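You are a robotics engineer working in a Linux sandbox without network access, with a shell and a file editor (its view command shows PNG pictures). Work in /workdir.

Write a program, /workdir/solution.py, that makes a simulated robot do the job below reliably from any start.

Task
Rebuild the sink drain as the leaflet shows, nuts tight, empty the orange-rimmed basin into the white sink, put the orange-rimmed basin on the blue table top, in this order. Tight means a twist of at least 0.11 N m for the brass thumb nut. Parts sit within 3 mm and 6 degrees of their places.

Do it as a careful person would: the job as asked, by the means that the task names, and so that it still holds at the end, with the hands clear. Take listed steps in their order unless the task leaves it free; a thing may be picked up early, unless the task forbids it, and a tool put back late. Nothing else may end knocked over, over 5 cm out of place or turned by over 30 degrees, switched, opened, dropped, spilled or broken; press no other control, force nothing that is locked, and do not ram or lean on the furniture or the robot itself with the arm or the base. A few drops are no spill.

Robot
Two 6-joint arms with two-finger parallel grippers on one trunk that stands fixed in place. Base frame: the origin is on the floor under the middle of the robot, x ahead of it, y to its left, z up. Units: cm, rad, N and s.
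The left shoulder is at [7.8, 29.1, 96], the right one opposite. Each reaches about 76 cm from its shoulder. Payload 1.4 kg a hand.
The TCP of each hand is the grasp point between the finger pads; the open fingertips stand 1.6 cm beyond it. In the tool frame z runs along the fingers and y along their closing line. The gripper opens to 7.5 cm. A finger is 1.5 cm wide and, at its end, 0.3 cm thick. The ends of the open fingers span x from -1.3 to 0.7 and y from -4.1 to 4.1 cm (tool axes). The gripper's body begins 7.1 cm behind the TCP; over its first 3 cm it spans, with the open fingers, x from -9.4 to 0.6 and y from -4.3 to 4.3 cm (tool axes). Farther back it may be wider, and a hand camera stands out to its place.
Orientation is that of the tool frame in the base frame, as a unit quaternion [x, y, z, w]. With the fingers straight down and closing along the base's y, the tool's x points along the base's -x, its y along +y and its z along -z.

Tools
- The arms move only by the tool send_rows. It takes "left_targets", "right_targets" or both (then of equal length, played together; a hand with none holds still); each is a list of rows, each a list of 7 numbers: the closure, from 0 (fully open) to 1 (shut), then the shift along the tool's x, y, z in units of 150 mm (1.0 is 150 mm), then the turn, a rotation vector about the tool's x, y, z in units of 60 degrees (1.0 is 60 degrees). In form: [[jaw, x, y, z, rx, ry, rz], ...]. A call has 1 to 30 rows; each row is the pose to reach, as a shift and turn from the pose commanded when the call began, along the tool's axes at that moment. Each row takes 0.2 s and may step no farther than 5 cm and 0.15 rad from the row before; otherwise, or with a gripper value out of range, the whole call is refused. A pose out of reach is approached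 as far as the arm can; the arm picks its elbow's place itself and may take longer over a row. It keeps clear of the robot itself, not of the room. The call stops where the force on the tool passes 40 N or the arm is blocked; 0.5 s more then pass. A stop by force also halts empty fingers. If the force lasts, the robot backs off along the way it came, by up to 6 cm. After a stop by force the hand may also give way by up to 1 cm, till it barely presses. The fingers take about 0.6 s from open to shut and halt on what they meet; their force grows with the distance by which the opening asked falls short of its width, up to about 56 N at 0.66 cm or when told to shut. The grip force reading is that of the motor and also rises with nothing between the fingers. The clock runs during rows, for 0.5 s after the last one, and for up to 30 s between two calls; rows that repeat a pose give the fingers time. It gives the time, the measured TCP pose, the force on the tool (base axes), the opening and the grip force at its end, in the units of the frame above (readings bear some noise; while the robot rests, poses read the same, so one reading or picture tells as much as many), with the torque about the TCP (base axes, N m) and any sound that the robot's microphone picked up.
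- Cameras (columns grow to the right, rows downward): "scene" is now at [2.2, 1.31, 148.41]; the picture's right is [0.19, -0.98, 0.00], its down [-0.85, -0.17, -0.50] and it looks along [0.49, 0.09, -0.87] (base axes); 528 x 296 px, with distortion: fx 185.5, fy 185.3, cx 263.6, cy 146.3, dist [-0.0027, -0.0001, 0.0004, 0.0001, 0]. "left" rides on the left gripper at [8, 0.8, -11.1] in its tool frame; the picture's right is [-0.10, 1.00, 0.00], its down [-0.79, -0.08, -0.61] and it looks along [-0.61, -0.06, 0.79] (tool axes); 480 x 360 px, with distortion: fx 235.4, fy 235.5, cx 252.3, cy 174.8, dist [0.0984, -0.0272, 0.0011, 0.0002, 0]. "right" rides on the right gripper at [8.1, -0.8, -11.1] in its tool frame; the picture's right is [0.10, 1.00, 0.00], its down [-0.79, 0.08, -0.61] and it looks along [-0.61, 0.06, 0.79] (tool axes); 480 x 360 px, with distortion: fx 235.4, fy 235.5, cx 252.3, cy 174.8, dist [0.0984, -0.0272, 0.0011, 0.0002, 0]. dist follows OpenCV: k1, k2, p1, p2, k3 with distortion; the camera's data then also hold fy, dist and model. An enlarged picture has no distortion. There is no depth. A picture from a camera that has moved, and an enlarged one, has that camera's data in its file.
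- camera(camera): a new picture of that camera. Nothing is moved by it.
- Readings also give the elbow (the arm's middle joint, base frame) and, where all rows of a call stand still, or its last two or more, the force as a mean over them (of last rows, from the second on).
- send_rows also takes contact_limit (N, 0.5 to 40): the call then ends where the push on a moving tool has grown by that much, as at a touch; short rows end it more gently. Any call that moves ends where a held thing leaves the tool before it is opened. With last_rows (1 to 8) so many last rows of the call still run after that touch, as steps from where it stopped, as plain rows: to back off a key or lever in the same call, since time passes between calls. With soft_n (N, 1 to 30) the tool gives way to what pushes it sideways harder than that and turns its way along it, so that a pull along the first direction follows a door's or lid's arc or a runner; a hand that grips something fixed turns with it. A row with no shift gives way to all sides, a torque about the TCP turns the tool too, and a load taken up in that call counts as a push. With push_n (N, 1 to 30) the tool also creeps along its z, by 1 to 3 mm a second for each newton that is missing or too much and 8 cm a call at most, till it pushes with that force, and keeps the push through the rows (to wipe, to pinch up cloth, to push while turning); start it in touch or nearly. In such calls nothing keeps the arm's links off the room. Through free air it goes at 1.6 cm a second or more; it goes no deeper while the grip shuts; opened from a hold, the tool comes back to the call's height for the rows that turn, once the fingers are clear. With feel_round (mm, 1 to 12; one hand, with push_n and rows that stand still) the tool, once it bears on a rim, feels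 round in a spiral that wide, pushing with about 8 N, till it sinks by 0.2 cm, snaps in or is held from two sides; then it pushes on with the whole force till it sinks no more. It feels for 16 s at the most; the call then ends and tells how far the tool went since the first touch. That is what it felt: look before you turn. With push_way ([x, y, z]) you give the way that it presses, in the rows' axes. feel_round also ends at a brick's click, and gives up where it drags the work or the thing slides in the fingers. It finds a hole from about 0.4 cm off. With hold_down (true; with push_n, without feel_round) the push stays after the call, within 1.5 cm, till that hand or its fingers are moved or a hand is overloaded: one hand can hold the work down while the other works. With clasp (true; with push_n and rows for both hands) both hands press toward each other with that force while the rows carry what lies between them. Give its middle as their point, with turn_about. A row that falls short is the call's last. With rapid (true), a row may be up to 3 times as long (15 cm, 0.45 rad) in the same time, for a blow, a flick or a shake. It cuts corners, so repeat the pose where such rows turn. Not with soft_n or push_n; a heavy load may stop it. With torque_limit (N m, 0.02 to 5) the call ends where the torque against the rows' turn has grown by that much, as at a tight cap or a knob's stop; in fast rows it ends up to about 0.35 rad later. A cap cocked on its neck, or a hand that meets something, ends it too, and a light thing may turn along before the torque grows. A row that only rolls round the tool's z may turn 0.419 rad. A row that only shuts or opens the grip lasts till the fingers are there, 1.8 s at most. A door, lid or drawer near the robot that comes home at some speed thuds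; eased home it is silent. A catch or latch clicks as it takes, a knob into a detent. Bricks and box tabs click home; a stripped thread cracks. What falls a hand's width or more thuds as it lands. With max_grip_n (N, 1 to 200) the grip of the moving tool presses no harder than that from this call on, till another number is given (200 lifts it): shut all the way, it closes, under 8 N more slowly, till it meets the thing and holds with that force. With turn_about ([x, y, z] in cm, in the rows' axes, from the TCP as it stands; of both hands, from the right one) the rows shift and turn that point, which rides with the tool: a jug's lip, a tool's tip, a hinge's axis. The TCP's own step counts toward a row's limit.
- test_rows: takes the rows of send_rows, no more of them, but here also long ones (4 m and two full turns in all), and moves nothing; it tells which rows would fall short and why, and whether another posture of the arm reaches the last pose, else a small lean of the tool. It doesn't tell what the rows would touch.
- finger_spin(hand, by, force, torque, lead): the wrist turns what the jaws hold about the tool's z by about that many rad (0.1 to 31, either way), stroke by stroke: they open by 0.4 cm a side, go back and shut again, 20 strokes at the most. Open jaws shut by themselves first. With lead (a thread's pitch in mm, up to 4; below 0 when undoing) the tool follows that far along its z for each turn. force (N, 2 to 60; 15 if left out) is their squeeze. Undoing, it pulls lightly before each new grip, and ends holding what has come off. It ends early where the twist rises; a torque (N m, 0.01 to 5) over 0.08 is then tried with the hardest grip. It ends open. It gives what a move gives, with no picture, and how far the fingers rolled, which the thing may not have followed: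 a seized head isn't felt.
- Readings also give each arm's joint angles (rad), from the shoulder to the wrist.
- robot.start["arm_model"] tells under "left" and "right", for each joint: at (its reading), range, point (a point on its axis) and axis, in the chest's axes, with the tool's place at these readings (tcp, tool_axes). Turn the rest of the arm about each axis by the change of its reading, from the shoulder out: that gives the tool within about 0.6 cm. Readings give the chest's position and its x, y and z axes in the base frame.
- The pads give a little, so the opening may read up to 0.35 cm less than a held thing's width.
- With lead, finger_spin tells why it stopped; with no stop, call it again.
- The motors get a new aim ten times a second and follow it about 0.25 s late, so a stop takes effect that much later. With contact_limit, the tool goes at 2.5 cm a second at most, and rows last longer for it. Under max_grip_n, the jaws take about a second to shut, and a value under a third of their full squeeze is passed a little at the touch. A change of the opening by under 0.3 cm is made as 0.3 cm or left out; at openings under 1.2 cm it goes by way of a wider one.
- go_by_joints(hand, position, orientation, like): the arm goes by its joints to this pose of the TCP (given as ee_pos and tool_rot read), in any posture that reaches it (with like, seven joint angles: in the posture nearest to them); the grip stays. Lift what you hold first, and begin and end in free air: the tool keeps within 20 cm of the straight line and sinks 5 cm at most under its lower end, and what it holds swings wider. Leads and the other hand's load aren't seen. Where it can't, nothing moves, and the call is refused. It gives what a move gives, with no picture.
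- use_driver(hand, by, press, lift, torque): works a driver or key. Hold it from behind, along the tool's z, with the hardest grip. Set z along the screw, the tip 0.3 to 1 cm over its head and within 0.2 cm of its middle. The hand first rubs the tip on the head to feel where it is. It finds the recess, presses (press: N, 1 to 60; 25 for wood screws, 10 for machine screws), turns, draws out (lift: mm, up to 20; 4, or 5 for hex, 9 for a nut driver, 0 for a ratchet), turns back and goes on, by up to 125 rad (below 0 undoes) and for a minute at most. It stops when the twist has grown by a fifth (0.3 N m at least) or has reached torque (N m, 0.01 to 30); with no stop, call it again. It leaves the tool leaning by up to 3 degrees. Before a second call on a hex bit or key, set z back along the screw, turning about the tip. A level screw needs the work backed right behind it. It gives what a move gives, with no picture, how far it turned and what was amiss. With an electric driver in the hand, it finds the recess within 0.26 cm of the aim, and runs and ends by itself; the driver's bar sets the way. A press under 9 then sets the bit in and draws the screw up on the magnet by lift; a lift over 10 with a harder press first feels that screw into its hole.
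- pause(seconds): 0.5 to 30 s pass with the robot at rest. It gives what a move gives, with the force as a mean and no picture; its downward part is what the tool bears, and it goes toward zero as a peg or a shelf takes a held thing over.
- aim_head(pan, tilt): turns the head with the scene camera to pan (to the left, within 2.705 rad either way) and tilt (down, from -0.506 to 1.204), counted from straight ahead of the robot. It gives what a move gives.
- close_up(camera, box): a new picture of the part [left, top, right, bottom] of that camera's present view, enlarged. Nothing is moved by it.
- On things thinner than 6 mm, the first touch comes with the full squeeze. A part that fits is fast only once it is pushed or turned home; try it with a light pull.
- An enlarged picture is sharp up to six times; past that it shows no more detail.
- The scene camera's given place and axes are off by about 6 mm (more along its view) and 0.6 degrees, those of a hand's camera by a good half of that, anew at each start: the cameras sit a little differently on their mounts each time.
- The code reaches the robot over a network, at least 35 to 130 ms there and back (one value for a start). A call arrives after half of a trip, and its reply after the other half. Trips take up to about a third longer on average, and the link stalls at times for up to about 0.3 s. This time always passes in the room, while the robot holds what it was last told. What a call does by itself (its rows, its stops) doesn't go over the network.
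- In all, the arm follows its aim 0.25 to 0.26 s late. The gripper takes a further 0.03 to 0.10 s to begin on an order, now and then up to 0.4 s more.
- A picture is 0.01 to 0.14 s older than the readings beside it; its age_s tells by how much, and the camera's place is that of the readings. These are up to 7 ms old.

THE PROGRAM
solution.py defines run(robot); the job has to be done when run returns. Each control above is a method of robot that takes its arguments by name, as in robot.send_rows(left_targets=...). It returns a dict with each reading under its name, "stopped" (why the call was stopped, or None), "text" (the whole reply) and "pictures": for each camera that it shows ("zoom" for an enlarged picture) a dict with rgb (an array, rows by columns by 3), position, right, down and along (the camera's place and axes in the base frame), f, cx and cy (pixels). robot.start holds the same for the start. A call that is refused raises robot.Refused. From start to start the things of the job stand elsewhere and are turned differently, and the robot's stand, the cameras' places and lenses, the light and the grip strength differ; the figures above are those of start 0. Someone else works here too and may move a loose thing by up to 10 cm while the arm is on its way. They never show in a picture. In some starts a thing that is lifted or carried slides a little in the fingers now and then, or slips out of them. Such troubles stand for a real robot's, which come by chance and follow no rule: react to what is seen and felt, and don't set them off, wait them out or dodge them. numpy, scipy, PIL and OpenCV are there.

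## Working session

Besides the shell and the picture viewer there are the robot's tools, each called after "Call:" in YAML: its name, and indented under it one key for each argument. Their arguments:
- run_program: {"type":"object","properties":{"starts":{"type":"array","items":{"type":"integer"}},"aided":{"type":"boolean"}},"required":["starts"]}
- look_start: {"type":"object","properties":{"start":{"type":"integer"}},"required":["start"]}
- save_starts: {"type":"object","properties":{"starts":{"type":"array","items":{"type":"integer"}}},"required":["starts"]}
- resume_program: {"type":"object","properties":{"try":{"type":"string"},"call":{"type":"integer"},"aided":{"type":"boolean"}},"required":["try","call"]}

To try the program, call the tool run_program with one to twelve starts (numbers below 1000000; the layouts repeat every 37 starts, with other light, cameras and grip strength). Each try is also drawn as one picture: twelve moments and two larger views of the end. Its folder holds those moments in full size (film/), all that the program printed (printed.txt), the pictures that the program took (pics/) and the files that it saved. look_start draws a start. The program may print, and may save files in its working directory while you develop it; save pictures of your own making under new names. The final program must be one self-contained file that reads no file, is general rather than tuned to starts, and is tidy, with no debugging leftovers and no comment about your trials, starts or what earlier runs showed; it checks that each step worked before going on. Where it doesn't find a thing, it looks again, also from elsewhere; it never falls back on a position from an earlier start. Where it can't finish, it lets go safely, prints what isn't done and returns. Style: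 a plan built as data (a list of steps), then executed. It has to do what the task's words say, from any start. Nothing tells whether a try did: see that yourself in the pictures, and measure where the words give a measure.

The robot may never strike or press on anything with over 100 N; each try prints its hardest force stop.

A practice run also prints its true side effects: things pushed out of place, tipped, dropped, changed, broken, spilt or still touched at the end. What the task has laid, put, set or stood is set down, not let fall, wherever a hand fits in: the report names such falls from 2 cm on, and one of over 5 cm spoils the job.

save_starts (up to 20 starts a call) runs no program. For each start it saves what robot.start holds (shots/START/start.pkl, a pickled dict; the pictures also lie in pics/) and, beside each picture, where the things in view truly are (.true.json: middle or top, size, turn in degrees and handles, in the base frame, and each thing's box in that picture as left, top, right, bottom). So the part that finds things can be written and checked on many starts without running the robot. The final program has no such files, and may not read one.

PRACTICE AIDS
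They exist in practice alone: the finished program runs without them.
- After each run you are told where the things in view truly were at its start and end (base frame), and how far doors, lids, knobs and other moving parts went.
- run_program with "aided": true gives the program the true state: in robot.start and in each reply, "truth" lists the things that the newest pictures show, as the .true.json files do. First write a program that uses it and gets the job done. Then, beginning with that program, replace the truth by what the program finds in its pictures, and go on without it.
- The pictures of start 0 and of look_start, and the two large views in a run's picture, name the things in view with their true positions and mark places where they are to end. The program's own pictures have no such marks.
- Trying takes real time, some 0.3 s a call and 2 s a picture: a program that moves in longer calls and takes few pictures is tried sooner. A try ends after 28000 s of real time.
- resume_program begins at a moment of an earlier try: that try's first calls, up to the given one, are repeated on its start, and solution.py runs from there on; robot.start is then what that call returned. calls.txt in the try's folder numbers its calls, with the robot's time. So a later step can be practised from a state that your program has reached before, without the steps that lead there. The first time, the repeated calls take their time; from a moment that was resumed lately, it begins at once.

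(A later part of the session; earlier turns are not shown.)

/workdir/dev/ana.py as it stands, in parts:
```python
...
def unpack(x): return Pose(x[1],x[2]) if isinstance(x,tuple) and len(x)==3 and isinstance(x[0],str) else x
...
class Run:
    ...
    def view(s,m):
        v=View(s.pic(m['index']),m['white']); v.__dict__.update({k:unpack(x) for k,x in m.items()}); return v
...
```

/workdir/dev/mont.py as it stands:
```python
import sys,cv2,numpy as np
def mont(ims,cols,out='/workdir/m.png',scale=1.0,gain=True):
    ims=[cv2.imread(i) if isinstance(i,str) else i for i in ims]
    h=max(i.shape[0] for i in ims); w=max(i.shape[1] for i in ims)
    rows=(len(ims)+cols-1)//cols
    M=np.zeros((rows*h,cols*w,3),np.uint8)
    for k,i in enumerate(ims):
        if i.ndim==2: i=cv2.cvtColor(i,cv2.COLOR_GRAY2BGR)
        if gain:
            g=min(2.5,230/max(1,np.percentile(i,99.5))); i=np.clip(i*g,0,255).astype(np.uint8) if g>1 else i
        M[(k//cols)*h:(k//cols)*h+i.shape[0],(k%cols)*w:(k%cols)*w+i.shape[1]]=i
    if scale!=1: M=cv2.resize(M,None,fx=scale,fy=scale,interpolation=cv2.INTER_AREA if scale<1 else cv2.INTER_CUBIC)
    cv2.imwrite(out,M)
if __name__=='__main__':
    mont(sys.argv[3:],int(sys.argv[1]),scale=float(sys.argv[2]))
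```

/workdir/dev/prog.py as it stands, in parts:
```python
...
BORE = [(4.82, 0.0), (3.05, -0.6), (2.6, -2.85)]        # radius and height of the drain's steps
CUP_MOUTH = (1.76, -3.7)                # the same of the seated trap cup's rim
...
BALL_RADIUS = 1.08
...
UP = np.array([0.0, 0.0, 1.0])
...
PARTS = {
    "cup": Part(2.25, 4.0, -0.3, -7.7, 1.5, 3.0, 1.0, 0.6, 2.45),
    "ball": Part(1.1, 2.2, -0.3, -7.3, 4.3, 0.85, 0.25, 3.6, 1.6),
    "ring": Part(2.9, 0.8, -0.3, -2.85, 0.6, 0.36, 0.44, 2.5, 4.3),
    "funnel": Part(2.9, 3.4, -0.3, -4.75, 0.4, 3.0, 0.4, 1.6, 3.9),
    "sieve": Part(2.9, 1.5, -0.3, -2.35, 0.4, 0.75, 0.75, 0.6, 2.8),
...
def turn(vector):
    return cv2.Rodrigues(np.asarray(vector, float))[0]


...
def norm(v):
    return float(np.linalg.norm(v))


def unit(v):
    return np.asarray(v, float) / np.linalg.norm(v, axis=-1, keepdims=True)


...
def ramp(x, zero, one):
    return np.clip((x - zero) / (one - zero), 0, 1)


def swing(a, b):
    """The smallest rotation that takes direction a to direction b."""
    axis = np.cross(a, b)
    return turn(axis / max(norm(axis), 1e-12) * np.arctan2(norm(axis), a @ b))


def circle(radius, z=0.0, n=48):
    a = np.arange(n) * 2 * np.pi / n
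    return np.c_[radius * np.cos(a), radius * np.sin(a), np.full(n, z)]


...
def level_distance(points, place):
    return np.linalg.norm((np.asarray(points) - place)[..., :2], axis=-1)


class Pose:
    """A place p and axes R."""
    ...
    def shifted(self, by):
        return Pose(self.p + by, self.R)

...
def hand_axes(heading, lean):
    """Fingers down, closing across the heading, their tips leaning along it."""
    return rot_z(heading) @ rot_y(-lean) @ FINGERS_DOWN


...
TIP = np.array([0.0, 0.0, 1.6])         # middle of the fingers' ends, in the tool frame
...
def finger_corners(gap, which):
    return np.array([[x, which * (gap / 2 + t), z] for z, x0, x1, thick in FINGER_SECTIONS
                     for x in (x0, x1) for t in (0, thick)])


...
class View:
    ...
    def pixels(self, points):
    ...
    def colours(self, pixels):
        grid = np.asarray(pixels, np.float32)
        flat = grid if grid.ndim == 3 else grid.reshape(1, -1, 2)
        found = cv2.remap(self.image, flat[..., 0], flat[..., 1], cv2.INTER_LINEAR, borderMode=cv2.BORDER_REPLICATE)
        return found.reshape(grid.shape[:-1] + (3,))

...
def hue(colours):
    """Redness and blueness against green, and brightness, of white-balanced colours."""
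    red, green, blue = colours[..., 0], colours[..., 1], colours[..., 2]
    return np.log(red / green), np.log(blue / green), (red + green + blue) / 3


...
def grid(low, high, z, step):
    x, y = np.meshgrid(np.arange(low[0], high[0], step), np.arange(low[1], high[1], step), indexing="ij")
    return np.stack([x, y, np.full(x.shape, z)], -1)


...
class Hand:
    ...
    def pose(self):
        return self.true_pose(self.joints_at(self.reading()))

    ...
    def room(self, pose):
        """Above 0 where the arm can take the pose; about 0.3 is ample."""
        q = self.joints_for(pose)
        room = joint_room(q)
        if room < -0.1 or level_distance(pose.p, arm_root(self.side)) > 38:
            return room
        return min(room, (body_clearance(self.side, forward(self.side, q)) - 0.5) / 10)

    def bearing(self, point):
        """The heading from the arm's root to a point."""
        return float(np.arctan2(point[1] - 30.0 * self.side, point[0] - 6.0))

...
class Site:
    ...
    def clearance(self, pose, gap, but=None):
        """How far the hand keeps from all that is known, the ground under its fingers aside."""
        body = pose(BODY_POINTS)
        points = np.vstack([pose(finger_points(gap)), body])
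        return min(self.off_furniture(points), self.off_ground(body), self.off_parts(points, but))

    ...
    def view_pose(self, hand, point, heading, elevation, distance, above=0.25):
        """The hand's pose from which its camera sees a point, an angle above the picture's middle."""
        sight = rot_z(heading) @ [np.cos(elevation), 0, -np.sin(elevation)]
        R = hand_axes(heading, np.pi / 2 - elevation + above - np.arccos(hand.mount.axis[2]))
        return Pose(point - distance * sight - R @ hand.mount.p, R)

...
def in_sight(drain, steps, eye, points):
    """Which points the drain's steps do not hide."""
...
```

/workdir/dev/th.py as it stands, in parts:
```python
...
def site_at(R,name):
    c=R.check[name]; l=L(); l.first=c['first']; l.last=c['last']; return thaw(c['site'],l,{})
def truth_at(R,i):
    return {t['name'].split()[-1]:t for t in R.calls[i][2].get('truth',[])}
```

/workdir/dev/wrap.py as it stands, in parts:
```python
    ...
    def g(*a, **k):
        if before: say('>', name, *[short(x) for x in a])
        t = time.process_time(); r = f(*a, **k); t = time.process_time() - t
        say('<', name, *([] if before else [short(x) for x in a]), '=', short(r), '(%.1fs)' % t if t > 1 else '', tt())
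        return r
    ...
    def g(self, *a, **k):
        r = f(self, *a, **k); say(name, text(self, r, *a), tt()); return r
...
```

```bash
cd /workdir/dev; cat src/b_vision.py; cat g2.py; python3 - <<'E'
import json,glob
f=sorted(glob.glob('/workdir/shots/*/pics/*scene*.true.json'))[0]
t=json.load(open(f)); print(f); 
L=t if isinstance(t,list) else t.get('things',t)
for x in L:
    if 'ball' in str(x) : print(x)
E
```

```text
# ------------------------------------------------------------------ pictures

class View:
    """A picture with its camera's pose and lens."""

    def __init__(self, picture, white=None):
        self.raw = cv2.GaussianBlur(picture["rgb"].astype(np.float32), (0, 0), 0.9)
        self.height, self.width = self.raw.shape[:2]
        axes = np.array([picture["right"], picture["down"], picture["along"]], float).T
        self.read = Pose(picture["position"], Rotation.from_matrix(axes).as_matrix())
        self.camera = self.read
        self.focal = np.array([picture["f"], picture.get("fy", picture["f"])], float)
        self.middle = np.array([picture["cx"], picture["cy"]], float)
        self.distortion = np.array(picture.get("dist", np.zeros(5)), float)
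        self.joints = self.tool = self.solids = None
        self.balance(np.full(3, 170.0) if white is None else white)

    def balance(self, white):
        self.image = ((self.raw + 3) / white).astype(np.float32)

    def pixels(self, points):
        inside = (np.asarray(points, float) - self.camera.p) @ self.camera.R
        depth = np.maximum(inside[..., 2], 1e-3)
        x, y = inside[..., 0] / depth, inside[..., 1] / depth
        r = np.minimum(x * x + y * y, 2.5)
        k1, k2, p1, p2, k3 = self.distortion
        grow = 1 + r * (k1 + r * (k2 + r * k3))
        return np.stack([x * grow + 2 * p1 * x * y + p2 * (r + 2 * x * x),
                         y * grow + 2 * p2 * x * y + p1 * (r + 2 * y * y)], -1) * self.focal + self.middle

    def rays(self, pixels):
        pixels = np.asarray(pixels, float)
        plain = ((pixels - self.middle) / self.focal).reshape(-1, 1, 2)
        if self.distortion.any():
            plain = cv2.undistortPoints(plain, np.eye(3), self.distortion)
        rays = np.c_[plain.reshape(-1, 2), np.ones(len(plain))] @ self.camera.R.T
        return rays.reshape(pixels.shape[:-1] + (3,))

    def on_level(self, pixels, z):
        rays = self.rays(pixels)
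        return self.camera.p + rays * ((z - self.camera.p[2]) / np.minimum(rays[..., 2:], -1e-3))

    def colours(self, pixels):
        grid = np.asarray(pixels, np.float32)
        flat = grid if grid.ndim == 3 else grid.reshape(1, -1, 2)
        found = cv2.remap(self.image, flat[..., 0], flat[..., 1], cv2.INTER_LINEAR, borderMode=cv2.BORDER_REPLICATE)
        return found.reshape(grid.shape[:-1] + (3,))

    def within(self, pixels, border=2):
        u, v = pixels[..., 0], pixels[..., 1]
        return (u >= border) & (v >= border) & (u < self.width - 1 - border) & (v < self.height - 1 - border)

    def sees(self, points):
        """Which points lie in the picture, and not behind the camera's own hand."""
        seen = self.within(self.pixels(points))
        if self.solids is not None:
            to_tool = self.tool.inverse()
            seen &= ~hidden_by(self.solids, to_tool(self.camera.p), to_tool(points))
        return seen

    def scale(self, point):
        """Pixels for each cm at that point."""
        return self.focal[0] / max(1.0, (point - self.camera.p) @ self.camera.axis)

    def box_round(self, points, zoom=6.0):
        """The box to enlarge to have these points in it."""
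        pixels = self.pixels(points)
        size = np.array([self.width, self.height], float)
        low, high = np.clip(pixels.min(0), 0, size), np.clip(pixels.max(0), 0, size)
        half = size / 2 * np.clip(((high - low) / size).max(), 1 / zoom, 1)
        middle = np.clip((low + high) / 2, half, size - half)
        return [float(x) for x in np.r_[middle - half, middle + half]]


def hue(colours):
    """Redness and blueness against green, and brightness, of white-balanced colours."""
    red, green, blue = colours[..., 0], colours[..., 1], colours[..., 2]
    return np.log(red / green), np.log(blue / green), (red + green + blue) / 3


def looks_like(kind, colours):
    """From 0 to 1, how well the colours suit that kind of thing."""
    red, blue, bright = hue(colours)
    if kind == "cup":
        return ramp(red, -0.33, -0.55) * ramp(blue, 0.25, 0.1)
    if kind == "funnel":
        return ramp(blue, 0.3, 0.45)
    if kind == "sieve":
        return ramp(blue, -0.35, -0.6) * ramp(red, 0.6, 0.45)
    if kind == "nut":
        return ramp(blue, -0.12, -0.3) * ramp(red, 0.6, 0.45)
    if kind in ("ball", "basin"):
        return ramp(red, 0.3, 0.55)
    if kind == "grate":
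        return ramp(blue, -0.02, -0.07) * ramp(blue, -0.45, -0.3) * ramp(bright, 0.25, 0.4) * ramp(np.abs(red), 0.2, 0.12)
    if kind == "ring":
        return ramp(bright, 0.34, 0.22) * ramp(np.abs(red), 0.35, 0.22) * ramp(np.abs(blue), 0.35, 0.22)
    return ramp(np.abs(red), 0.22, 0.14) * ramp(np.abs(blue), 0.22, 0.14)


# ------------------------------------------------------------------ fitting round things to a picture

@dataclass(frozen=True)
class Rim:
    """A circle of a thing; its own surface lies inside (1) or outside (-1) of it."""
    radius: float
    z: float
    solid: int = 1
    arc: str = "all"        # or the half that is "near" to or "far" from the camera


RIMS = {
    "cup": [Rim(2.01, 4.0), Rim(1.755, 4.0, -1)],
    "ball": [],
    "ring": [Rim(2.9, 0.13, 1, "near"), Rim(2.89, 0.67, 1, "far"), Rim(2.44, 0.77, -1, "near"),
             Rim(2.4, 0.03, -1, "far")],
    "funnel": [Rim(2.89, 3.4), Rim(2.2, 3.4, -1), Rim(2.89, 2.7, 1, "near")],
    "sieve": [Rim(2.9, 1.5), Rim(1.78, 1.5, -1), Rim(2.89, 0.98, 1, "near")],
    "grate": [Rim(4.7, 0.3), Rim(4.7, 0.02, 1, "near")],
    "nut": [Rim(0.88, 1.4), Rim(0.26, 1.4, -1), Rim(0.885, 0.0, 1, "near")],
    "basin": [Rim(14.25, 11.5), Rim(12.85, 10.15, -1, "far")],
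    "drain": [Rim(FLANGE_RADIUS, 0.0), Rim(4.82, -0.08), Rim(3.03, -0.62)],
    "flange": [Rim(FLANGE_RADIUS, 0.0)],
}


@dataclass
class Fit:
    pose: Pose
    support: float          # the share of the visible outline at which an edge was found
    seen: float             # the share of the outline that is visible
    weight: np.ndarray      # what the edges tell of place and tilt, as an information matrix
    error: float

    def good(self, support=0.6, seen=0.3):
        return self.support >= support and self.seen >= seen


def outline(kind, pose, eye):
    """Points of the thing's edges, tangents and directions into its surface, in its own frame."""
    eye = pose.inverse()(eye)
    if kind == "ball":
        sight = eye - BALL_RADIUS * UP
        ring = circle(1.0) @ swing(UP, unit(sight)).T
        sine = BALL_RADIUS / norm(sight)
        points = BALL_RADIUS * (UP + ring * np.sqrt(1 - sine ** 2) + unit(sight) * sine)
        return points, np.cross(unit(sight), ring), -ring
    points, tangents, inward = [], [], []
    for rim in RIMS[kind]:
        out = circle(1.0, n=int(np.clip(24 + 16 * rim.radius, 24, 120)))
        facing = out @ eye - rim.radius
        out = out[{"all": np.ones(len(out), bool), "near": facing > 0.5, "far": facing < -0.5}[rim.arc]]
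        points.append(out * rim.radius + rim.z * UP)
        tangents.append(np.cross(UP, out))
        inward.append(-rim.solid * out)
    return np.vstack(points), np.vstack(tangents), np.vstack(inward)


def edge_strengths(view, kind, pixels, normals, reach):
    """Along each outward normal: how much each place looks like the thing's edge, and the gradient."""
    steps = np.arange(-reach - 2.5, reach + 2.6, 0.5)
    places = pixels[:, None] + normals[:, None] * steps[None, :, None]
    colours = view.colours(places)
    inner, outer = colours[:, :-10], colours[:, 10:]
    gradient = np.linalg.norm(colours[:, 6:-4] - colours[:, 4:-6], axis=-1)
    contrast = gradient / (np.linalg.norm(inner + outer, axis=-1) / 2 + 0.15)
    strength = np.tanh(contrast / 0.04) * looks_like(kind, inner) * view.within(places[:, 5:-5])
    ratio = outer.sum(-1) / inner.sum(-1)
    if kind in ("drain", "flange"):
        strength *= ramp(ratio, 1.0, 1.06) * looks_like(kind, outer)
    elif kind == "ring":
        strength *= ramp(ratio, 1.15, 1.5)
    elif kind == "ball":
        strength *= 1 - 0.9 * looks_like(kind, outer)
    peak = np.zeros(gradient.shape, bool)
    peak[:, 1:-1] = (gradient[:, 1:-1] >= gradient[:, :-2]) & (gradient[:, 1:-1] > gradient[:, 2:])
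    before, after = np.roll(gradient, 1, 1), np.roll(gradient, -1, 1)
    fine = 0.25 * np.clip((before - after) / np.minimum(before - 2 * gradient + after, -1e-9), -1, 1)
    return strength * peak, steps[5:-5] + fine


def fit(view, kind, guess, spread, tilt=0.02, mask=None, pivot=None):
    """Find the pose of a round thing near a guess; spread and tilt, about its foot or a pivot, say how far off that may be."""
    sigma = np.r_[np.broadcast_to(spread, 3), np.broadcast_to(tilt, 2)]
    dice = np.random.default_rng(0)
    state = np.zeros(5)

    def posed(x):
        return guess.turned(turn(guess.R @ [x[3], x[4], 0]), pivot).shifted(x[:3])

    pivot = guess.p if pivot is None else pivot
    first = float(np.clip(2.5 * max(sigma[:3].max(), sigma[3:].max() * norm(guess.p - pivot)) * view.scale(guess.p), 4, 40))
    result = Fit(guess, 0.0, 0.0, np.zeros((5, 5)), np.inf)
    for stage, reach in enumerate((first, max(4.0, first / 3), 3.0, 2.0)):
        pose = posed(state)
        points, tangents, inward = outline(kind, pose, view.camera.p)
        seen = view.sees(pose(points))
        if mask is not None:
            seen &= mask(pose(points))
        if seen.sum() < 8:
            return result
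        points, tangents, inward = points[seen], tangents[seen], inward[seen]
        pixels = view.pixels(pose(points))
        normals = unit(view.pixels(pose(points + 0.01 * tangents)) - pixels)[:, ::-1] * [1, -1]
        normals *= -np.sign(((view.pixels(pose(points + 0.01 * inward)) - pixels) * normals).sum(1))[:, None]
        slope = np.stack([((view.pixels(posed(state + 1e-3 * e)(points)) - pixels) * normals).sum(1)
                          for e in np.eye(5)], 1) * 1e3 * sigma
        strength, offset = edge_strengths(view, kind, pixels, normals, np.ceil(reach))
        rows, columns = np.nonzero(strength > 0.15)
        if len(rows) < 6:
            return result
        prior, step = state / sigma, np.zeros(5)
        if stage < 2:
            odds = strength[rows, columns] ** 2
            picks = dice.choice(len(rows), (600, 4), p=odds / odds.sum())
            a, b = slope[rows[picks]], offset[rows[picks], columns[picks]]
            steps = np.linalg.solve(a.transpose(0, 2, 1) @ a + 0.3 * np.eye(5),
                                    a.transpose(0, 2, 1) @ b[..., None] - 0.3 * prior[:, None])[..., 0]
            steps[0] = 0
            near = np.max([np.roll(strength, k, 1) * np.exp(-(k / 4.0) ** 2) for k in range(-6, 7)], 0)
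            index = np.round(2 * (steps @ slope.T + np.ceil(reach))).astype(int)
            inside = (index >= 0) & (index < near.shape[1])
            score = (near[np.arange(len(near)), np.clip(index, 0, near.shape[1] - 1)] * inside).sum(1)
            step = steps[np.argmax(score - 0.7 * ((steps + prior) ** 2).sum(1))]
        for width in (2.0, 1.5, 1.0, 1.0, 0.8):
            pull = strength * np.exp(-0.5 * ((offset - (slope @ step)[:, None]) / width) ** 2)
            best = pull.argmax(1)
            weight, wanted = pull[np.arange(len(pull)), best], offset[np.arange(len(pull)), best]
            information = slope.T @ (slope * weight[:, None])
            step = np.linalg.solve(information + np.eye(5), slope.T @ (weight * wanted) - prior)
        state = state + step * sigma
    miss = np.abs(wanted - slope @ step)
    found = (weight > 0.15) & (miss < 1.2)
    return Fit(posed(state), float(found.mean()), float(seen.mean()), information / np.outer(sigma, sigma),
               float(np.median(miss[found])) if found.any() else np.inf)


# ------------------------------------------------------------------ finding things in a picture

# the height at which a thing shows its colour, between which radii, and from where on it must not
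PATCHES = {"cup": (2.6, 0, 1.7, 3.7), "ball": (1.1, 0, 0.8, 1.7), "ring": (0.5, 2.4, 2.9, 3.5),
           "funnel": (3.0, 0, 2.5, 3.9), "sieve": (1.4, 1.9, 2.7, 3.5), "grate": (0.3, 3.5, 4.5, 5.2),
           "nut": (0.9, 0, 0.7, 1.5), "basin": (11.3, 13.3, 14.1, 16.5)}


def grid(low, high, z, step):
    x, y = np.meshgrid(np.arange(low[0], high[0], step), np.arange(low[1], high[1], step), indexing="ij")
    return np.stack([x, y, np.full(x.shape, z)], -1)


def patch_scores(view, kind, places):
    """For each place of a grid, up to 1, how well the picture shows such a thing standing there."""
    z, inner, outer, beyond = PATCHES[kind]
    step = places[1, 0, 0] - places[0, 0, 0]
    seen = view.sees(places.reshape(-1, 3) + z * UP).reshape(places.shape[:2]).astype(np.float32)
    colours = view.colours(view.pixels(places + z * UP))
    like = looks_like(kind, colours)
    if kind == "ring":
        red, _, bright = hue(colours)
        around = cv2.GaussianBlur(np.log(bright) * seen, (0, 0), 1.5 / step) / (cv2.GaussianBlur(seen, (0, 0), 1.5 / step) + 1e-6)
        like = ramp(around - np.log(bright), 0.1, 0.4) * ramp(np.abs(red), 0.45, 0.3)
    steps = np.arange(-int((beyond + 0.7) / step), int((beyond + 0.7) / step) + 1) * step
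    radius = np.hypot(*np.meshgrid(steps, steps))

    def mean(low, high, least):
        kernel = ((radius >= low) & (radius <= high)).astype(np.float32)
        total, count = (cv2.filter2D(values.astype(np.float32), -1, kernel, borderType=cv2.BORDER_CONSTANT)
                        for values in (like * seen, seen))
        return total / np.maximum(count, least * kernel.sum())

    scores = mean(inner, outer, 0.6) - 2 * mean(beyond, beyond + 0.7, 0.3)
    return scores - 2 * mean(0, 1.7, 0.3) if kind == "ring" else scores


def best_patch(places, scores):
    """The middle of the best-scoring patch, and its score."""
    best = np.unravel_index(scores.argmax(), scores.shape)
    weights = np.clip(scores - scores[best] + 0.1, 0, None) * (level_distance(places, places[best]) < 1.5)
    return np.tensordot(weights, places, 2) / weights.sum(), float(scores[best])


def find_leaflet(view, drain):
    """The line x = a y + b on which the white leaflet stands behind the parts, or None."""
    places = grid(drain[:2] + (8, 20), drain[:2] + (34, 44), TABLE_Z, 0.25)[:, ::4]
    pixels = view.pixels(places)
    red, blue, bright = hue(view.colours(pixels))
    white = (np.abs(blue - red) < 0.15) & (blue > -0.1) & (bright > 0.5) & view.within(pixels)
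    begins = white[:-4] & white[2:-2] & white[4:]
    feet = np.array([places[column.argmax(), k] for k, column in enumerate(begins.T) if column.any()])
    if len(feet) < 8:
        return None
    lines = [np.polyfit([a[1], b[1]], [a[0], b[0]], 1) for k, a in enumerate(feet) for b in feet[k + 5:]]
    on_line = max((np.abs(np.polyval(line, feet[:, 1]) - feet[:, 0]) < 0.5 for line in lines if abs(line[0]) < 0.5),
                  key=np.sum, default=np.zeros(1))
    return np.polyfit(feet[on_line, 1], feet[on_line, 0], 1) if on_line.sum() >= 8 else None


def finger_corner(view, which, gap):
    """The pixel of the outer corner of a dark finger's end against a brighter ground, or None."""
    ends = view.tool([[0.7, which * (gap / 2 + y), z] for y, z in ((0.3, 1.6), (0.5, 0.1), (0.0, 1.6))])
    corner, back, inner = view.pixels(ends)
    steps = np.arange(-1.2, 1.2, 0.008) * view.scale(ends[0])
    places = corner + np.stack(np.meshgrid(steps, steps), -1)
    score = 1.0
    for along, other, shares in ((back - corner, inner - corner, np.linspace(0.1, 0.8, 8)),
                                 (inner - corner, back - corner, np.linspace(0.3, 0.7, 3))):
        out = unit(along)[::-1] * [1.2, -1.2]
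        out *= -np.sign(out @ other)
        sides = [[hue(view.colours(places + share * along + way * out))[2] for share in shares] for way in (1, -1)]
        score = score * np.clip(np.log(np.divide(*sides)), 0, None).mean(0) * ramp(np.mean(sides[1], 0), 0.9, 0.7)
    if score.max() < 0.02:
        return None
    best = places[np.unravel_index(score.argmax(), score.shape)]
    weights = np.clip(score - 0.8 * score.max(), 0, None) * (np.linalg.norm(places - best, axis=-1) < 4)
    return np.tensordot(weights, places, 2) / weights.sum()


def find_flange(view, around, reach):
    """The middle of a dark disc on the sink's white floor, and that white; None if there is none."""
    step = 0.4
    x, y = np.meshgrid(*[np.arange(-reach - 9, reach + 9, step)] * 2, indexing="ij")
    places = np.stack([x + around[0], y + around[1], np.full(x.shape, FLOOR_Z)], -1)
    seen = view.sees(places.reshape(-1, 3)).reshape(x.shape).astype(np.float32)
    colours = view.colours(view.pixels(places))
    red, blue, bright = hue(colours)
    level = (np.log(bright) - 2 * np.maximum(0, blue - red - 0.25)).astype(np.float32)
    u, v = np.meshgrid(*[np.arange(-21, 22) * step] * 2, indexing="ij")
    radius, angle = np.hypot(u, v), np.arctan2(v, u)

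    def mean(where):
        kernel = (where / where.sum()).astype(np.float32)
        share = cv2.filter2D(seen, -1, kernel, borderType=cv2.BORDER_CONSTANT)
        return cv2.filter2D(level * seen, -1, kernel, borderType=cv2.BORDER_CONSTANT) / (share + 1e-6), share

    contrasts = []
    for k in range(8):
        sector = np.abs(wrap(angle - k * np.pi / 4)) < np.pi / 8
        (inner, inner_seen), (outer, outer_seen) = (mean(sector & (radius > low) & (radius < high))
                                                    for low, high in ((3.8, 5.4), (6.0, 7.6)))
        contrasts.append(np.where(np.minimum(inner_seen, outer_seen) > 0.4, np.minimum(outer - inner, 0.5), 0))
    score = np.sort(contrasts, 0)[1:].mean(0) * (np.maximum(np.abs(x), np.abs(y)) <= reach)
    best = np.unravel_index(score.argmax(), score.shape)
    if score[best] < 0.2:
        return None
    distance = np.linalg.norm(places - places[best], axis=-1)
    floor = view.pixels(places[(distance > 6.5) & (distance < 9) & (seen > 0)]).round().astype(int)
    whites = view.raw[floor[:, 1], floor[:, 0]] + 3
    return places[best], whites[whites.sum(1) >= np.median(whites.sum(1))].mean(0)


def find_studs(view, drain):
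    """The direction in which the drain's two studs stand, or None."""
    angles = np.pi / 2 + np.arange(-0.35, 0.35, 0.005)
    scores = np.zeros(len(angles))
    for way in (0, np.pi):
        feet = drain(STUDS[0, 1] * np.c_[np.cos(angles + way), np.sin(angles + way), 0 * angles])
        across = unit(np.cross(UP, feet - view.camera.p))[:, None]
        middles = feet[:, None] + np.linspace(0.0, 0.8, 9)[:, None] * UP
        seen = view.sees(middles.reshape(-1, 3)).reshape(middles.shape[:2])
        for side in (-1, 1):
            inner, outer = (np.log(hue(view.colours(view.pixels(middles + side * r * across)))[2]) for r in (0.21, 0.29))
            scores += (np.tanh(np.abs(inner - outer) / 0.15) * seen).mean(1)
    return peak(angles, scores) if scores.max() > 1.5 * np.median(scores) else None


def peak(places, scores):
    """Where the scores are highest, finer than their steps."""
    best = scores.argmax()
    weights = np.clip(scores - (0.8 * scores[best] + 0.2 * np.median(scores)), 0, None)
    weights[np.abs(np.arange(len(scores)) - best) > 12] = 0
    return float(weights @ places / max(weights.sum(), 1e-9))


def find_holes(view, grate, near=None):
    """The direction in which the grate's two holes lie, or None."""
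    angles = np.arange(-1.7, 1.7, 0.01) if near is None else near + np.arange(-0.3, 0.3, 0.005)
    scores, count = np.zeros(len(angles)), np.zeros(len(angles))
    for way in (0, np.pi):
        middles = STUDS[0, 1] * np.c_[np.cos(angles + way), np.sin(angles + way), 0 * angles] + 0.16 * UP
        inner, outer = (grate.with_yaw(0.0)(middles[:, None] + shape)
                        for shape in (np.vstack([circle(0.1, n=4), circle(0.22, n=10)]), circle(0.56, 0.14, 14)))
        seen = view.sees(outer.reshape(-1, 3)).reshape(outer.shape[:2]).mean(1) > 0.7
        plate = np.median(view.colours(view.pixels(outer)), 1)
        scores += seen * np.linalg.norm(np.log(view.colours(view.pixels(inner)) / plate[:, None]), axis=-1).mean(1)
        count += seen
    scores /= np.maximum(count, 1) ** 0.5
    return peak(angles, scores) if scores.max() > max(0.2, 2.5 * np.median(scores)) else None


def find_tabs(view, basin):
    """The direction in which the basin's two orange tabs lie."""
    angles = np.arange(0, np.pi, 0.03)
    turns = angles[:, None] + np.r_[np.linspace(-0.22, 0.22, 9), np.pi + np.linspace(-0.22, 0.22, 9)]
    points = basin + np.stack([15.4 * np.cos(turns), 15.4 * np.sin(turns), np.full(turns.shape, 11.1)], -1)
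    seen = view.sees(points.reshape(-1, 3)).reshape(turns.shape)
    scores = (looks_like("basin", view.colours(view.pixels(points))) * seen).sum(1) / np.maximum(seen.sum(1), 9)
    weights = np.clip(scores - 0.8 * scores.max(), 0, None)
    return float(np.angle(weights @ np.exp(2j * angles)) / 2)
from ana import *
ims=[]
for s,i in ((0,31),(1,None),(2,31),(4,33),(6,31),(7,None),(8,33),(10,33)):
    R=Run('39.%d'%s)
    F=[f for f in R.fits if f['kind']=='ball' and unpack(f['guess']).p[2]<60.2]
    for f in F[:1]:
        v=R.view(f['view']); g=unpack(f['guess']); u=v.pixels(g.p+2*UP); im=show(v); sc=v.scale(g.p)*4.5
        sight=g.p-v.camera.p; print(s,v.index,'elev %.2f'%np.arctan2(-sight[2],norm(sight[:2])),'dist %.0f'%norm(sight),'px/cm %.0f'%v.scale(g.p))
        M=np.float32([[200/sc,0,200-u[0]*200/sc],[0,200/sc,200-u[1]*200/sc]]); ims.append(cv2.warpAffine(im,M,(400,400),flags=cv2.INTER_CUBIC))
mont(ims,4,scale=1,gain=False)
/workdir/shots/0/pics/000_scene.true.json
{'name': 'orange float ball', 'centre': [30.8, 36.5, 75.1], 'size': [2.2, 2.2, 2.2], 'yaw': -75.0, 'tilt': 0, 'foot_top_z': [74.0, 76.2]}
{'name': 'grey ball rest', 'centre': [30.9, 28.0, 74.2], 'size': [2.8, 2.8, 0.5], 'yaw': -90.0, 'tilt': 0, 'foot_top_z': [74.0, 74.5], 'box': [211, 161, 219, 168]}
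```

```bash
cd /workdir/dev; python3 g2.py
```

```text
0 31 elev 1.05 dist 27 px/cm 24
1 31 elev 1.05 dist 30 px/cm 24
2 31 elev 0.95 dist 28 px/cm 26
4 33 elev 0.94 dist 30 px/cm 26
6 31 elev 1.29 dist 30 px/cm 20
7 31 elev 1.06 dist 27 px/cm 23
8 33 elev 1.29 dist 30 px/cm 20
10 33 elev 1.40 dist 30 px/cm 19
```

View /workdir/m.png

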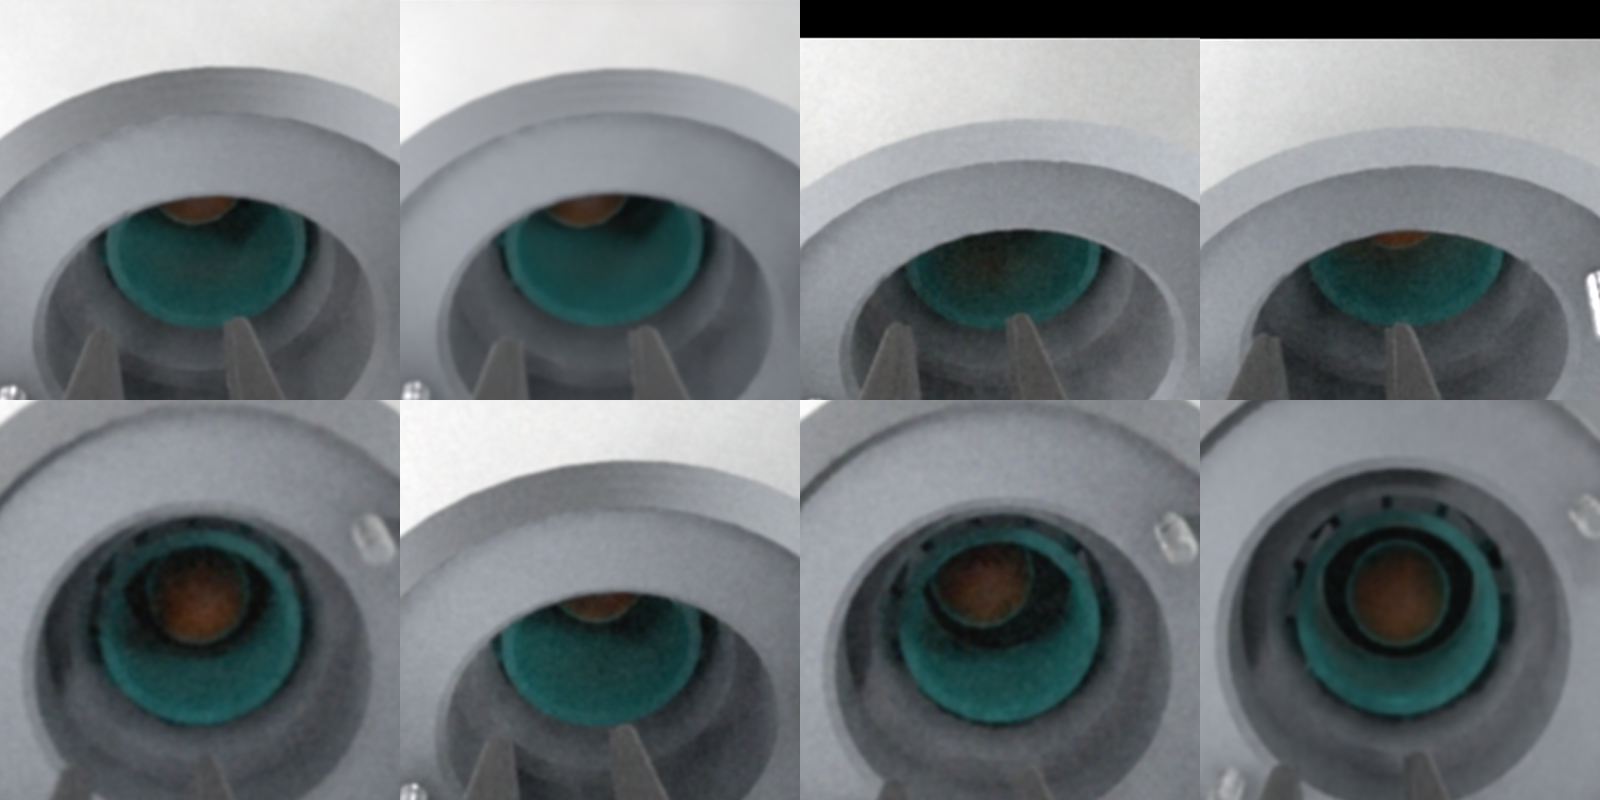

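```bash
cd /workdir/dev; grep "p47" ../runs/039_start7/lines.txt | grep "fit#"; python3 ana.py 39.7 "47" 1 1.0; cat th.py; cat > g3.py <<'E'
from th import *
R=Run('39.0'); site=site_at(R,'4')
for d in ((52,-10),(52,-5),(47,-10),(47,-5),(47,5),(42,0),(37,5),(37,-10)):
    site.drain=np.r_[d,67.]; site.loose=[]; P=site.drain-6.2*UP; out=[]
    for hand in site.hands.values():
        hand.errors[:]=0; best=(0,)
        for e in (1.4,1.3,1.25,1.2,1.15,1.1,1.05,1.0):
            for turned in (0,.5,-.5,1.,-1.,1.4,-1.4):
              for D in (23,27):
                for above in (.25,.4,.5):
                    p=site.view_pose(hand,P,hand.bearing(P)+turned,e,D,above)
                    if hand.room(p)>.05 and site.clearance(p,1.)>2 and e>best[0]: best=(e,turned,D,above)
        out.append(best)
    print(d,out)
E
python3 g3.py
```

```text
      fit#69 p47 flange at [47.04 -5.06 67.05] d [-0.09 -0.08  0.05] tilt [0.  0.1] sup 0.45 seen 0.86 err 0.10
      fit#70 p47 funnel at [47.4  -5.05 62.3 ] d [ 0.27 -0.07  0.05] tilt [ 0.4 -1.4] sup 0.52 seen 0.78 err 0.41
from ana import *
import prog
def thaw(x, link, memo):
    if isinstance(x, tuple):
        if x[0] == '@link': return link
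        if x[0] == '@ref': return memo[x[1]]
        if x[0] == '@tuple': return tuple(thaw(v, link, memo) for v in x[1])
        o = memo[x[1]] = object.__new__(getattr(prog,x[2])); o.__dict__.update({k: thaw(v, link, memo) for k, v in x[3].items()}); return o
    if isinstance(x, dict): return {k: thaw(v, link, memo) for k, v in x.items()}
    if isinstance(x, list): return [thaw(v, link, memo) for v in x]
    return x
class L:
    def picture(s,*a): return s.pic
def site_at(R,name):
    c=R.check[name]; l=L(); l.first=c['first']; l.last=c['last']; return thaw(c['site'],l,{})
def truth_at(R,i):
    return {t['name'].split()[-1]:t for t in R.calls[i][2].get('truth',[])}
(52, -10) [(1.0, 0, 27, 0.5), (1.4, 1.4, 23, 0.4)]
(52, -5) [(1.05, 0, 27, 0.4), (1.3, 1.4, 23, 0.4)]
(47, -10) [(1.1, 0, 27, 0.5), (1.4, 0.5, 23, 0.5)]
(47, -5) [(1.15, 0, 23, 0.5), (1.4, 1.0, 23, 0.5)]
(47, 5) [(1.4, -1.0, 23, 0.4), (1.15, 0, 23, 0.5)]
(42, 0) [(1.4, 1.0, 23, 0.4), (1.4, 1.0, 23, 0.4)]
(37, 5) [(1.4, 0, 23, 0.4), (1.4, 1.0, 23, 0.4)]
(37, -10) [(1.4, -1.4, 23, 0.25), (1.4, 0, 23, 0.25)]
```

View /workdir/m.png

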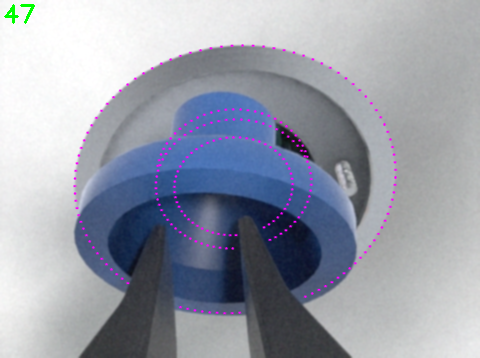

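```bash
cd /workdir/dev; cat > g4.py <<'E'
from th import *
def sight_ball(view, drain, a=0.75, b=1.1):
    middle = drain + (PARTS["ball"].seat + BALL_RADIUS) * UP
    places = grid(middle[:2] - 0.9, middle[:2] + 0.9, middle[2], 0.04).reshape(-1, 1, 3)
    out = BALL_RADIUS * circle(1.0, n=36) @ swing(UP, unit(view.camera.p - middle)).T
    seen = in_sight(drain, BORE + [CUP_MOUTH], view.camera.p, (places + out).reshape(-1, 3)).reshape(len(places), -1)
    inner, outer = (ramp(hue(view.colours(view.pixels(places + share * out)))[0], -0.3, 0.5) for share in (a, b))
    scores = ((inner - outer) * seen).sum(1) / np.maximum(seen.sum(1), 18)
    weights = np.clip(scores - 0.9 * scores.max(), 0, None)
    return weights @ places[:, 0] / weights.sum() - middle, scores.max()
D={0:(46.9,-5),1:(46.9,-5),2:(51.9,-5),4:(51.9,-10),6:(41.9,0),7:(46.9,-5),8:(41.9,0),10:(41.9,5)}
if __name__=='__main__':
  for s in D:
    R=Run('39.%d'%s)
    F=[f for f in R.fits if f['kind']=='ball' and unpack(f['guess']).p[2]<60.2]
    done=set()
    for f in F:
        if f['view']['index'] in done or len(done)>1: continue
        done.add(f['view']['index'])
        v=R.view(f['view']); g=unpack(f['guess']); drain=g.p+7.3*UP; T=truth_at(R,f['call']-2) or truth_at(R,f['call']-1)
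        sight=g.p-v.camera.p
        print(s,v.index,'elev %.2f'%np.arctan2(-sight[2],norm(sight[:2])),'true',np.array(T['ball']['centre'][:2])-D[s] if 'ball' in T else None,*['%s %.2f'%(r[0][:2],r[1]) for r in (sight_ball(v,drain,*ab) for ab in ((.75,1.1),(.8,1.05),(.7,1.05)))])
  for k in ('cup','ring','funnel','sieve','grate','nut'):
    o=[]
    for d in glob.glob('/workdir/runs/039*'):
        R=Run('39.'+d.split('start')[1])
        o+=['%.2f/%.2f/%.2f'%(f['support'],f['seen'],f['error']) for f in R.fits if f['kind']==k and f['spread']==0.2 and f['tilt']==0.04]
    print(k,*o[:14])
E
python3 g4.py
```

```text
0 31 elev 1.05 true [-0.2  0. ] [-0.02 -0.06] 0.57 [-0.07 -0.03] 0.53 [ 0.04 -0.08] 0.60
1 31 elev 1.05 true [-0.3 -0.3] [-0.08 -0.34] 0.60 [-0.12 -0.33] 0.56 [-0.01 -0.35] 0.62
2 31 elev 0.95 true [-0.3  0.2] [0.64 0.37] 0.14 [0.61 0.43] 0.13 [0.73 0.44] 0.15
2 33 elev 0.95 true [-0.3  0.2] [0.77 0.63] 0.13 [0.76 0.77] 0.12 [0.79 0.51] 0.14
4 33 elev 0.94 true [ 0.4 -0.3] [ 0.74 -0.48] 0.46 [ 0.68 -0.45] 0.41 [ 0.81 -0.52] 0.47
4 35 elev 0.95 true [ 0.4 -0.3] [ 0.74 -0.44] 0.43 [ 0.68 -0.4 ] 0.41 [ 0.83 -0.49] 0.47
6 31 elev 1.29 true [ 0.  -0.1] [ 0.13 -0.18] 0.62 [ 0.07 -0.14] 0.54 [ 0.17 -0.23] 0.75
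6 32 elev 1.13 true [ 0.  -0.1] [ 0.16 -0.11] 0.74 [ 0.17 -0.1 ] 0.67 [ 0.25 -0.12] 0.81
7 31 elev 1.06 true [-0.3  0. ] [-0.1   0.01] 0.53 [-0.16  0.02] 0.49 [-0.04 -0.  ] 0.56
8 33 elev 1.29 true [-0.5 -0.1] [-0.55 -0.01] 0.79 [-0.55 -0.02] 0.70 [-0.49 -0.03] 0.84
8 34 elev 1.14 true [-0.5 -0.1] [-0.44 -0.05] 0.64 [-0.44 -0.07] 0.55 [-0.37 -0.04] 0.71
10 33 elev 1.40 true [ 0.  -0.1] [ 0.04 -0.1 ] 0.66 [ 0.03 -0.08] 0.51 [ 0.04 -0.12] 0.77
10 34 elev 1.16 true [ 0.  -0.1] [ 0.03 -0.09] 0.68 [ 0.05 -0.12] 0.55 [ 0.11 -0.1 ] 0.74
cup 0.95/0.55/0.35 0.85/0.61/0.34 0.86/0.61/0.27 0.94/0.64/0.23 0.96/0.51/0.32 0.83/0.64/0.19 0.87/0.49/0.42 0.83/0.61/0.21
ring 0.71/0.78/0.26 0.76/0.68/0.27 0.76/0.72/0.25
funnel 0.13/0.67/0.42 0.52/0.78/0.41 1.00/0.72/0.11
sieve 1.00/0.61/0.10 1.00/0.62/0.12 1.00/0.61/0.09 1.00/0.62/0.13 1.00/0.62/0.13 1.00/0.62/0.10 1.00/0.62/0.12 0.87/1.00/0.15
grate 0.91/0.79/0.34
nut 0.98/1.00/0.24 0.98/1.00/0.12
```

```bash
cd /workdir/dev; cat > g5.py <<'E'
from prog import *
def dense(gap):
    P=[]
    for w in (-1,1):
        c=finger_corners(gap,w).reshape(-1,4,3)
        P+=[a+s*(b-a) for a,b in zip(c,c[1:]) for s in np.arange(0,1,.03)]
    return np.vstack(P)
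P=dense(0.0); TOP=-7.3+2.16
def clear(pose):
    p=pose(P); r=level_distance(p,0.)
    return [float(np.where(p[:,2]<z,rad-r,9).min()) for rad,z in (BORE[1],BORE[2],CUP_MOUTH)]
def touch(pose):
    q=pose(np.array([[x,y,1.6] for x in np.linspace(-.65,.7,28) for y in (-.3,0,.3)])); return q
for lean in (.25,.3,.35,.4,.45):
  best=[]
  for piv in (-.6,1.,3.,8.):
    for ahead in np.arange(-.3,.5,.1):
        base=Pose([ahead,0,TOP],hand_axes(0,lean))@Pose(-TIP)
        q=touch(base); r=level_distance(q,0.); dz=(TOP-1.08+np.sqrt(np.clip(1.08**2-r**2,0,9))-q[:,2]).max(); base=base.shifted(dz*UP)
        c=[clear(base.turned(turn(np.cross(f,UP)/(piv-TOP)),piv*UP)) for f in circle(.5,n=8)]
        best.append((np.min(c).round(2),piv,ahead.round(1),dz.round(2),np.min(c,0).round(2).tolist(),np.round(clear(base),2).tolist()))
  print(lean,*sorted(best)[::-1][:2])
E
python3 g5.py
```

```text
0.25 (np.float64(-0.01), 1.0, np.float64(-0.2), np.float64(-0.02), [-0.01, 0.65, 0.02], [0.05, 0.92, 0.35]) (np.float64(-0.05), 3.0, np.float64(-0.2), np.float64(-0.02), [-0.05, 0.6, -0.01], [0.05, 0.92, 0.35])
0.3 (np.float64(0.15), 1.0, np.float64(0.0), np.float64(0.05), [0.17, 0.68, 0.15], [0.18, 0.91, 0.48]) (np.float64(0.1), 1.0, np.float64(0.1), np.float64(0.08), [0.1, 0.6, 0.11], [0.14, 0.84, 0.41])
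0.35 (np.float64(0.17), 1.0, np.float64(0.1), np.float64(0.11), [0.2, 0.72, 0.17], [0.21, 0.96, 0.51]) (np.float64(0.14), -0.6, np.float64(0.2), np.float64(0.14), [0.14, 0.74, 0.16], [0.34, 0.91, 0.45])
0.4 (np.float64(0.13), 1.0, np.float64(0.3), np.float64(0.22), [0.19, 0.71, 0.13], [0.19, 0.97, 0.46]) (np.float64(0.09), -0.6, np.float64(0.4), np.float64(0.24), [0.12, 0.71, 0.09], [0.29, 0.88, 0.37])
0.45 (np.float64(0.05), 1.0, np.float64(0.4), np.float64(0.28), [0.05, 0.74, 0.12], [0.05, 1.01, 0.46]) (np.float64(-0.06), 3.0, np.float64(0.4), np.float64(0.28), [-0.06, 0.7, 0.08], [0.05, 1.01, 0.46])
```

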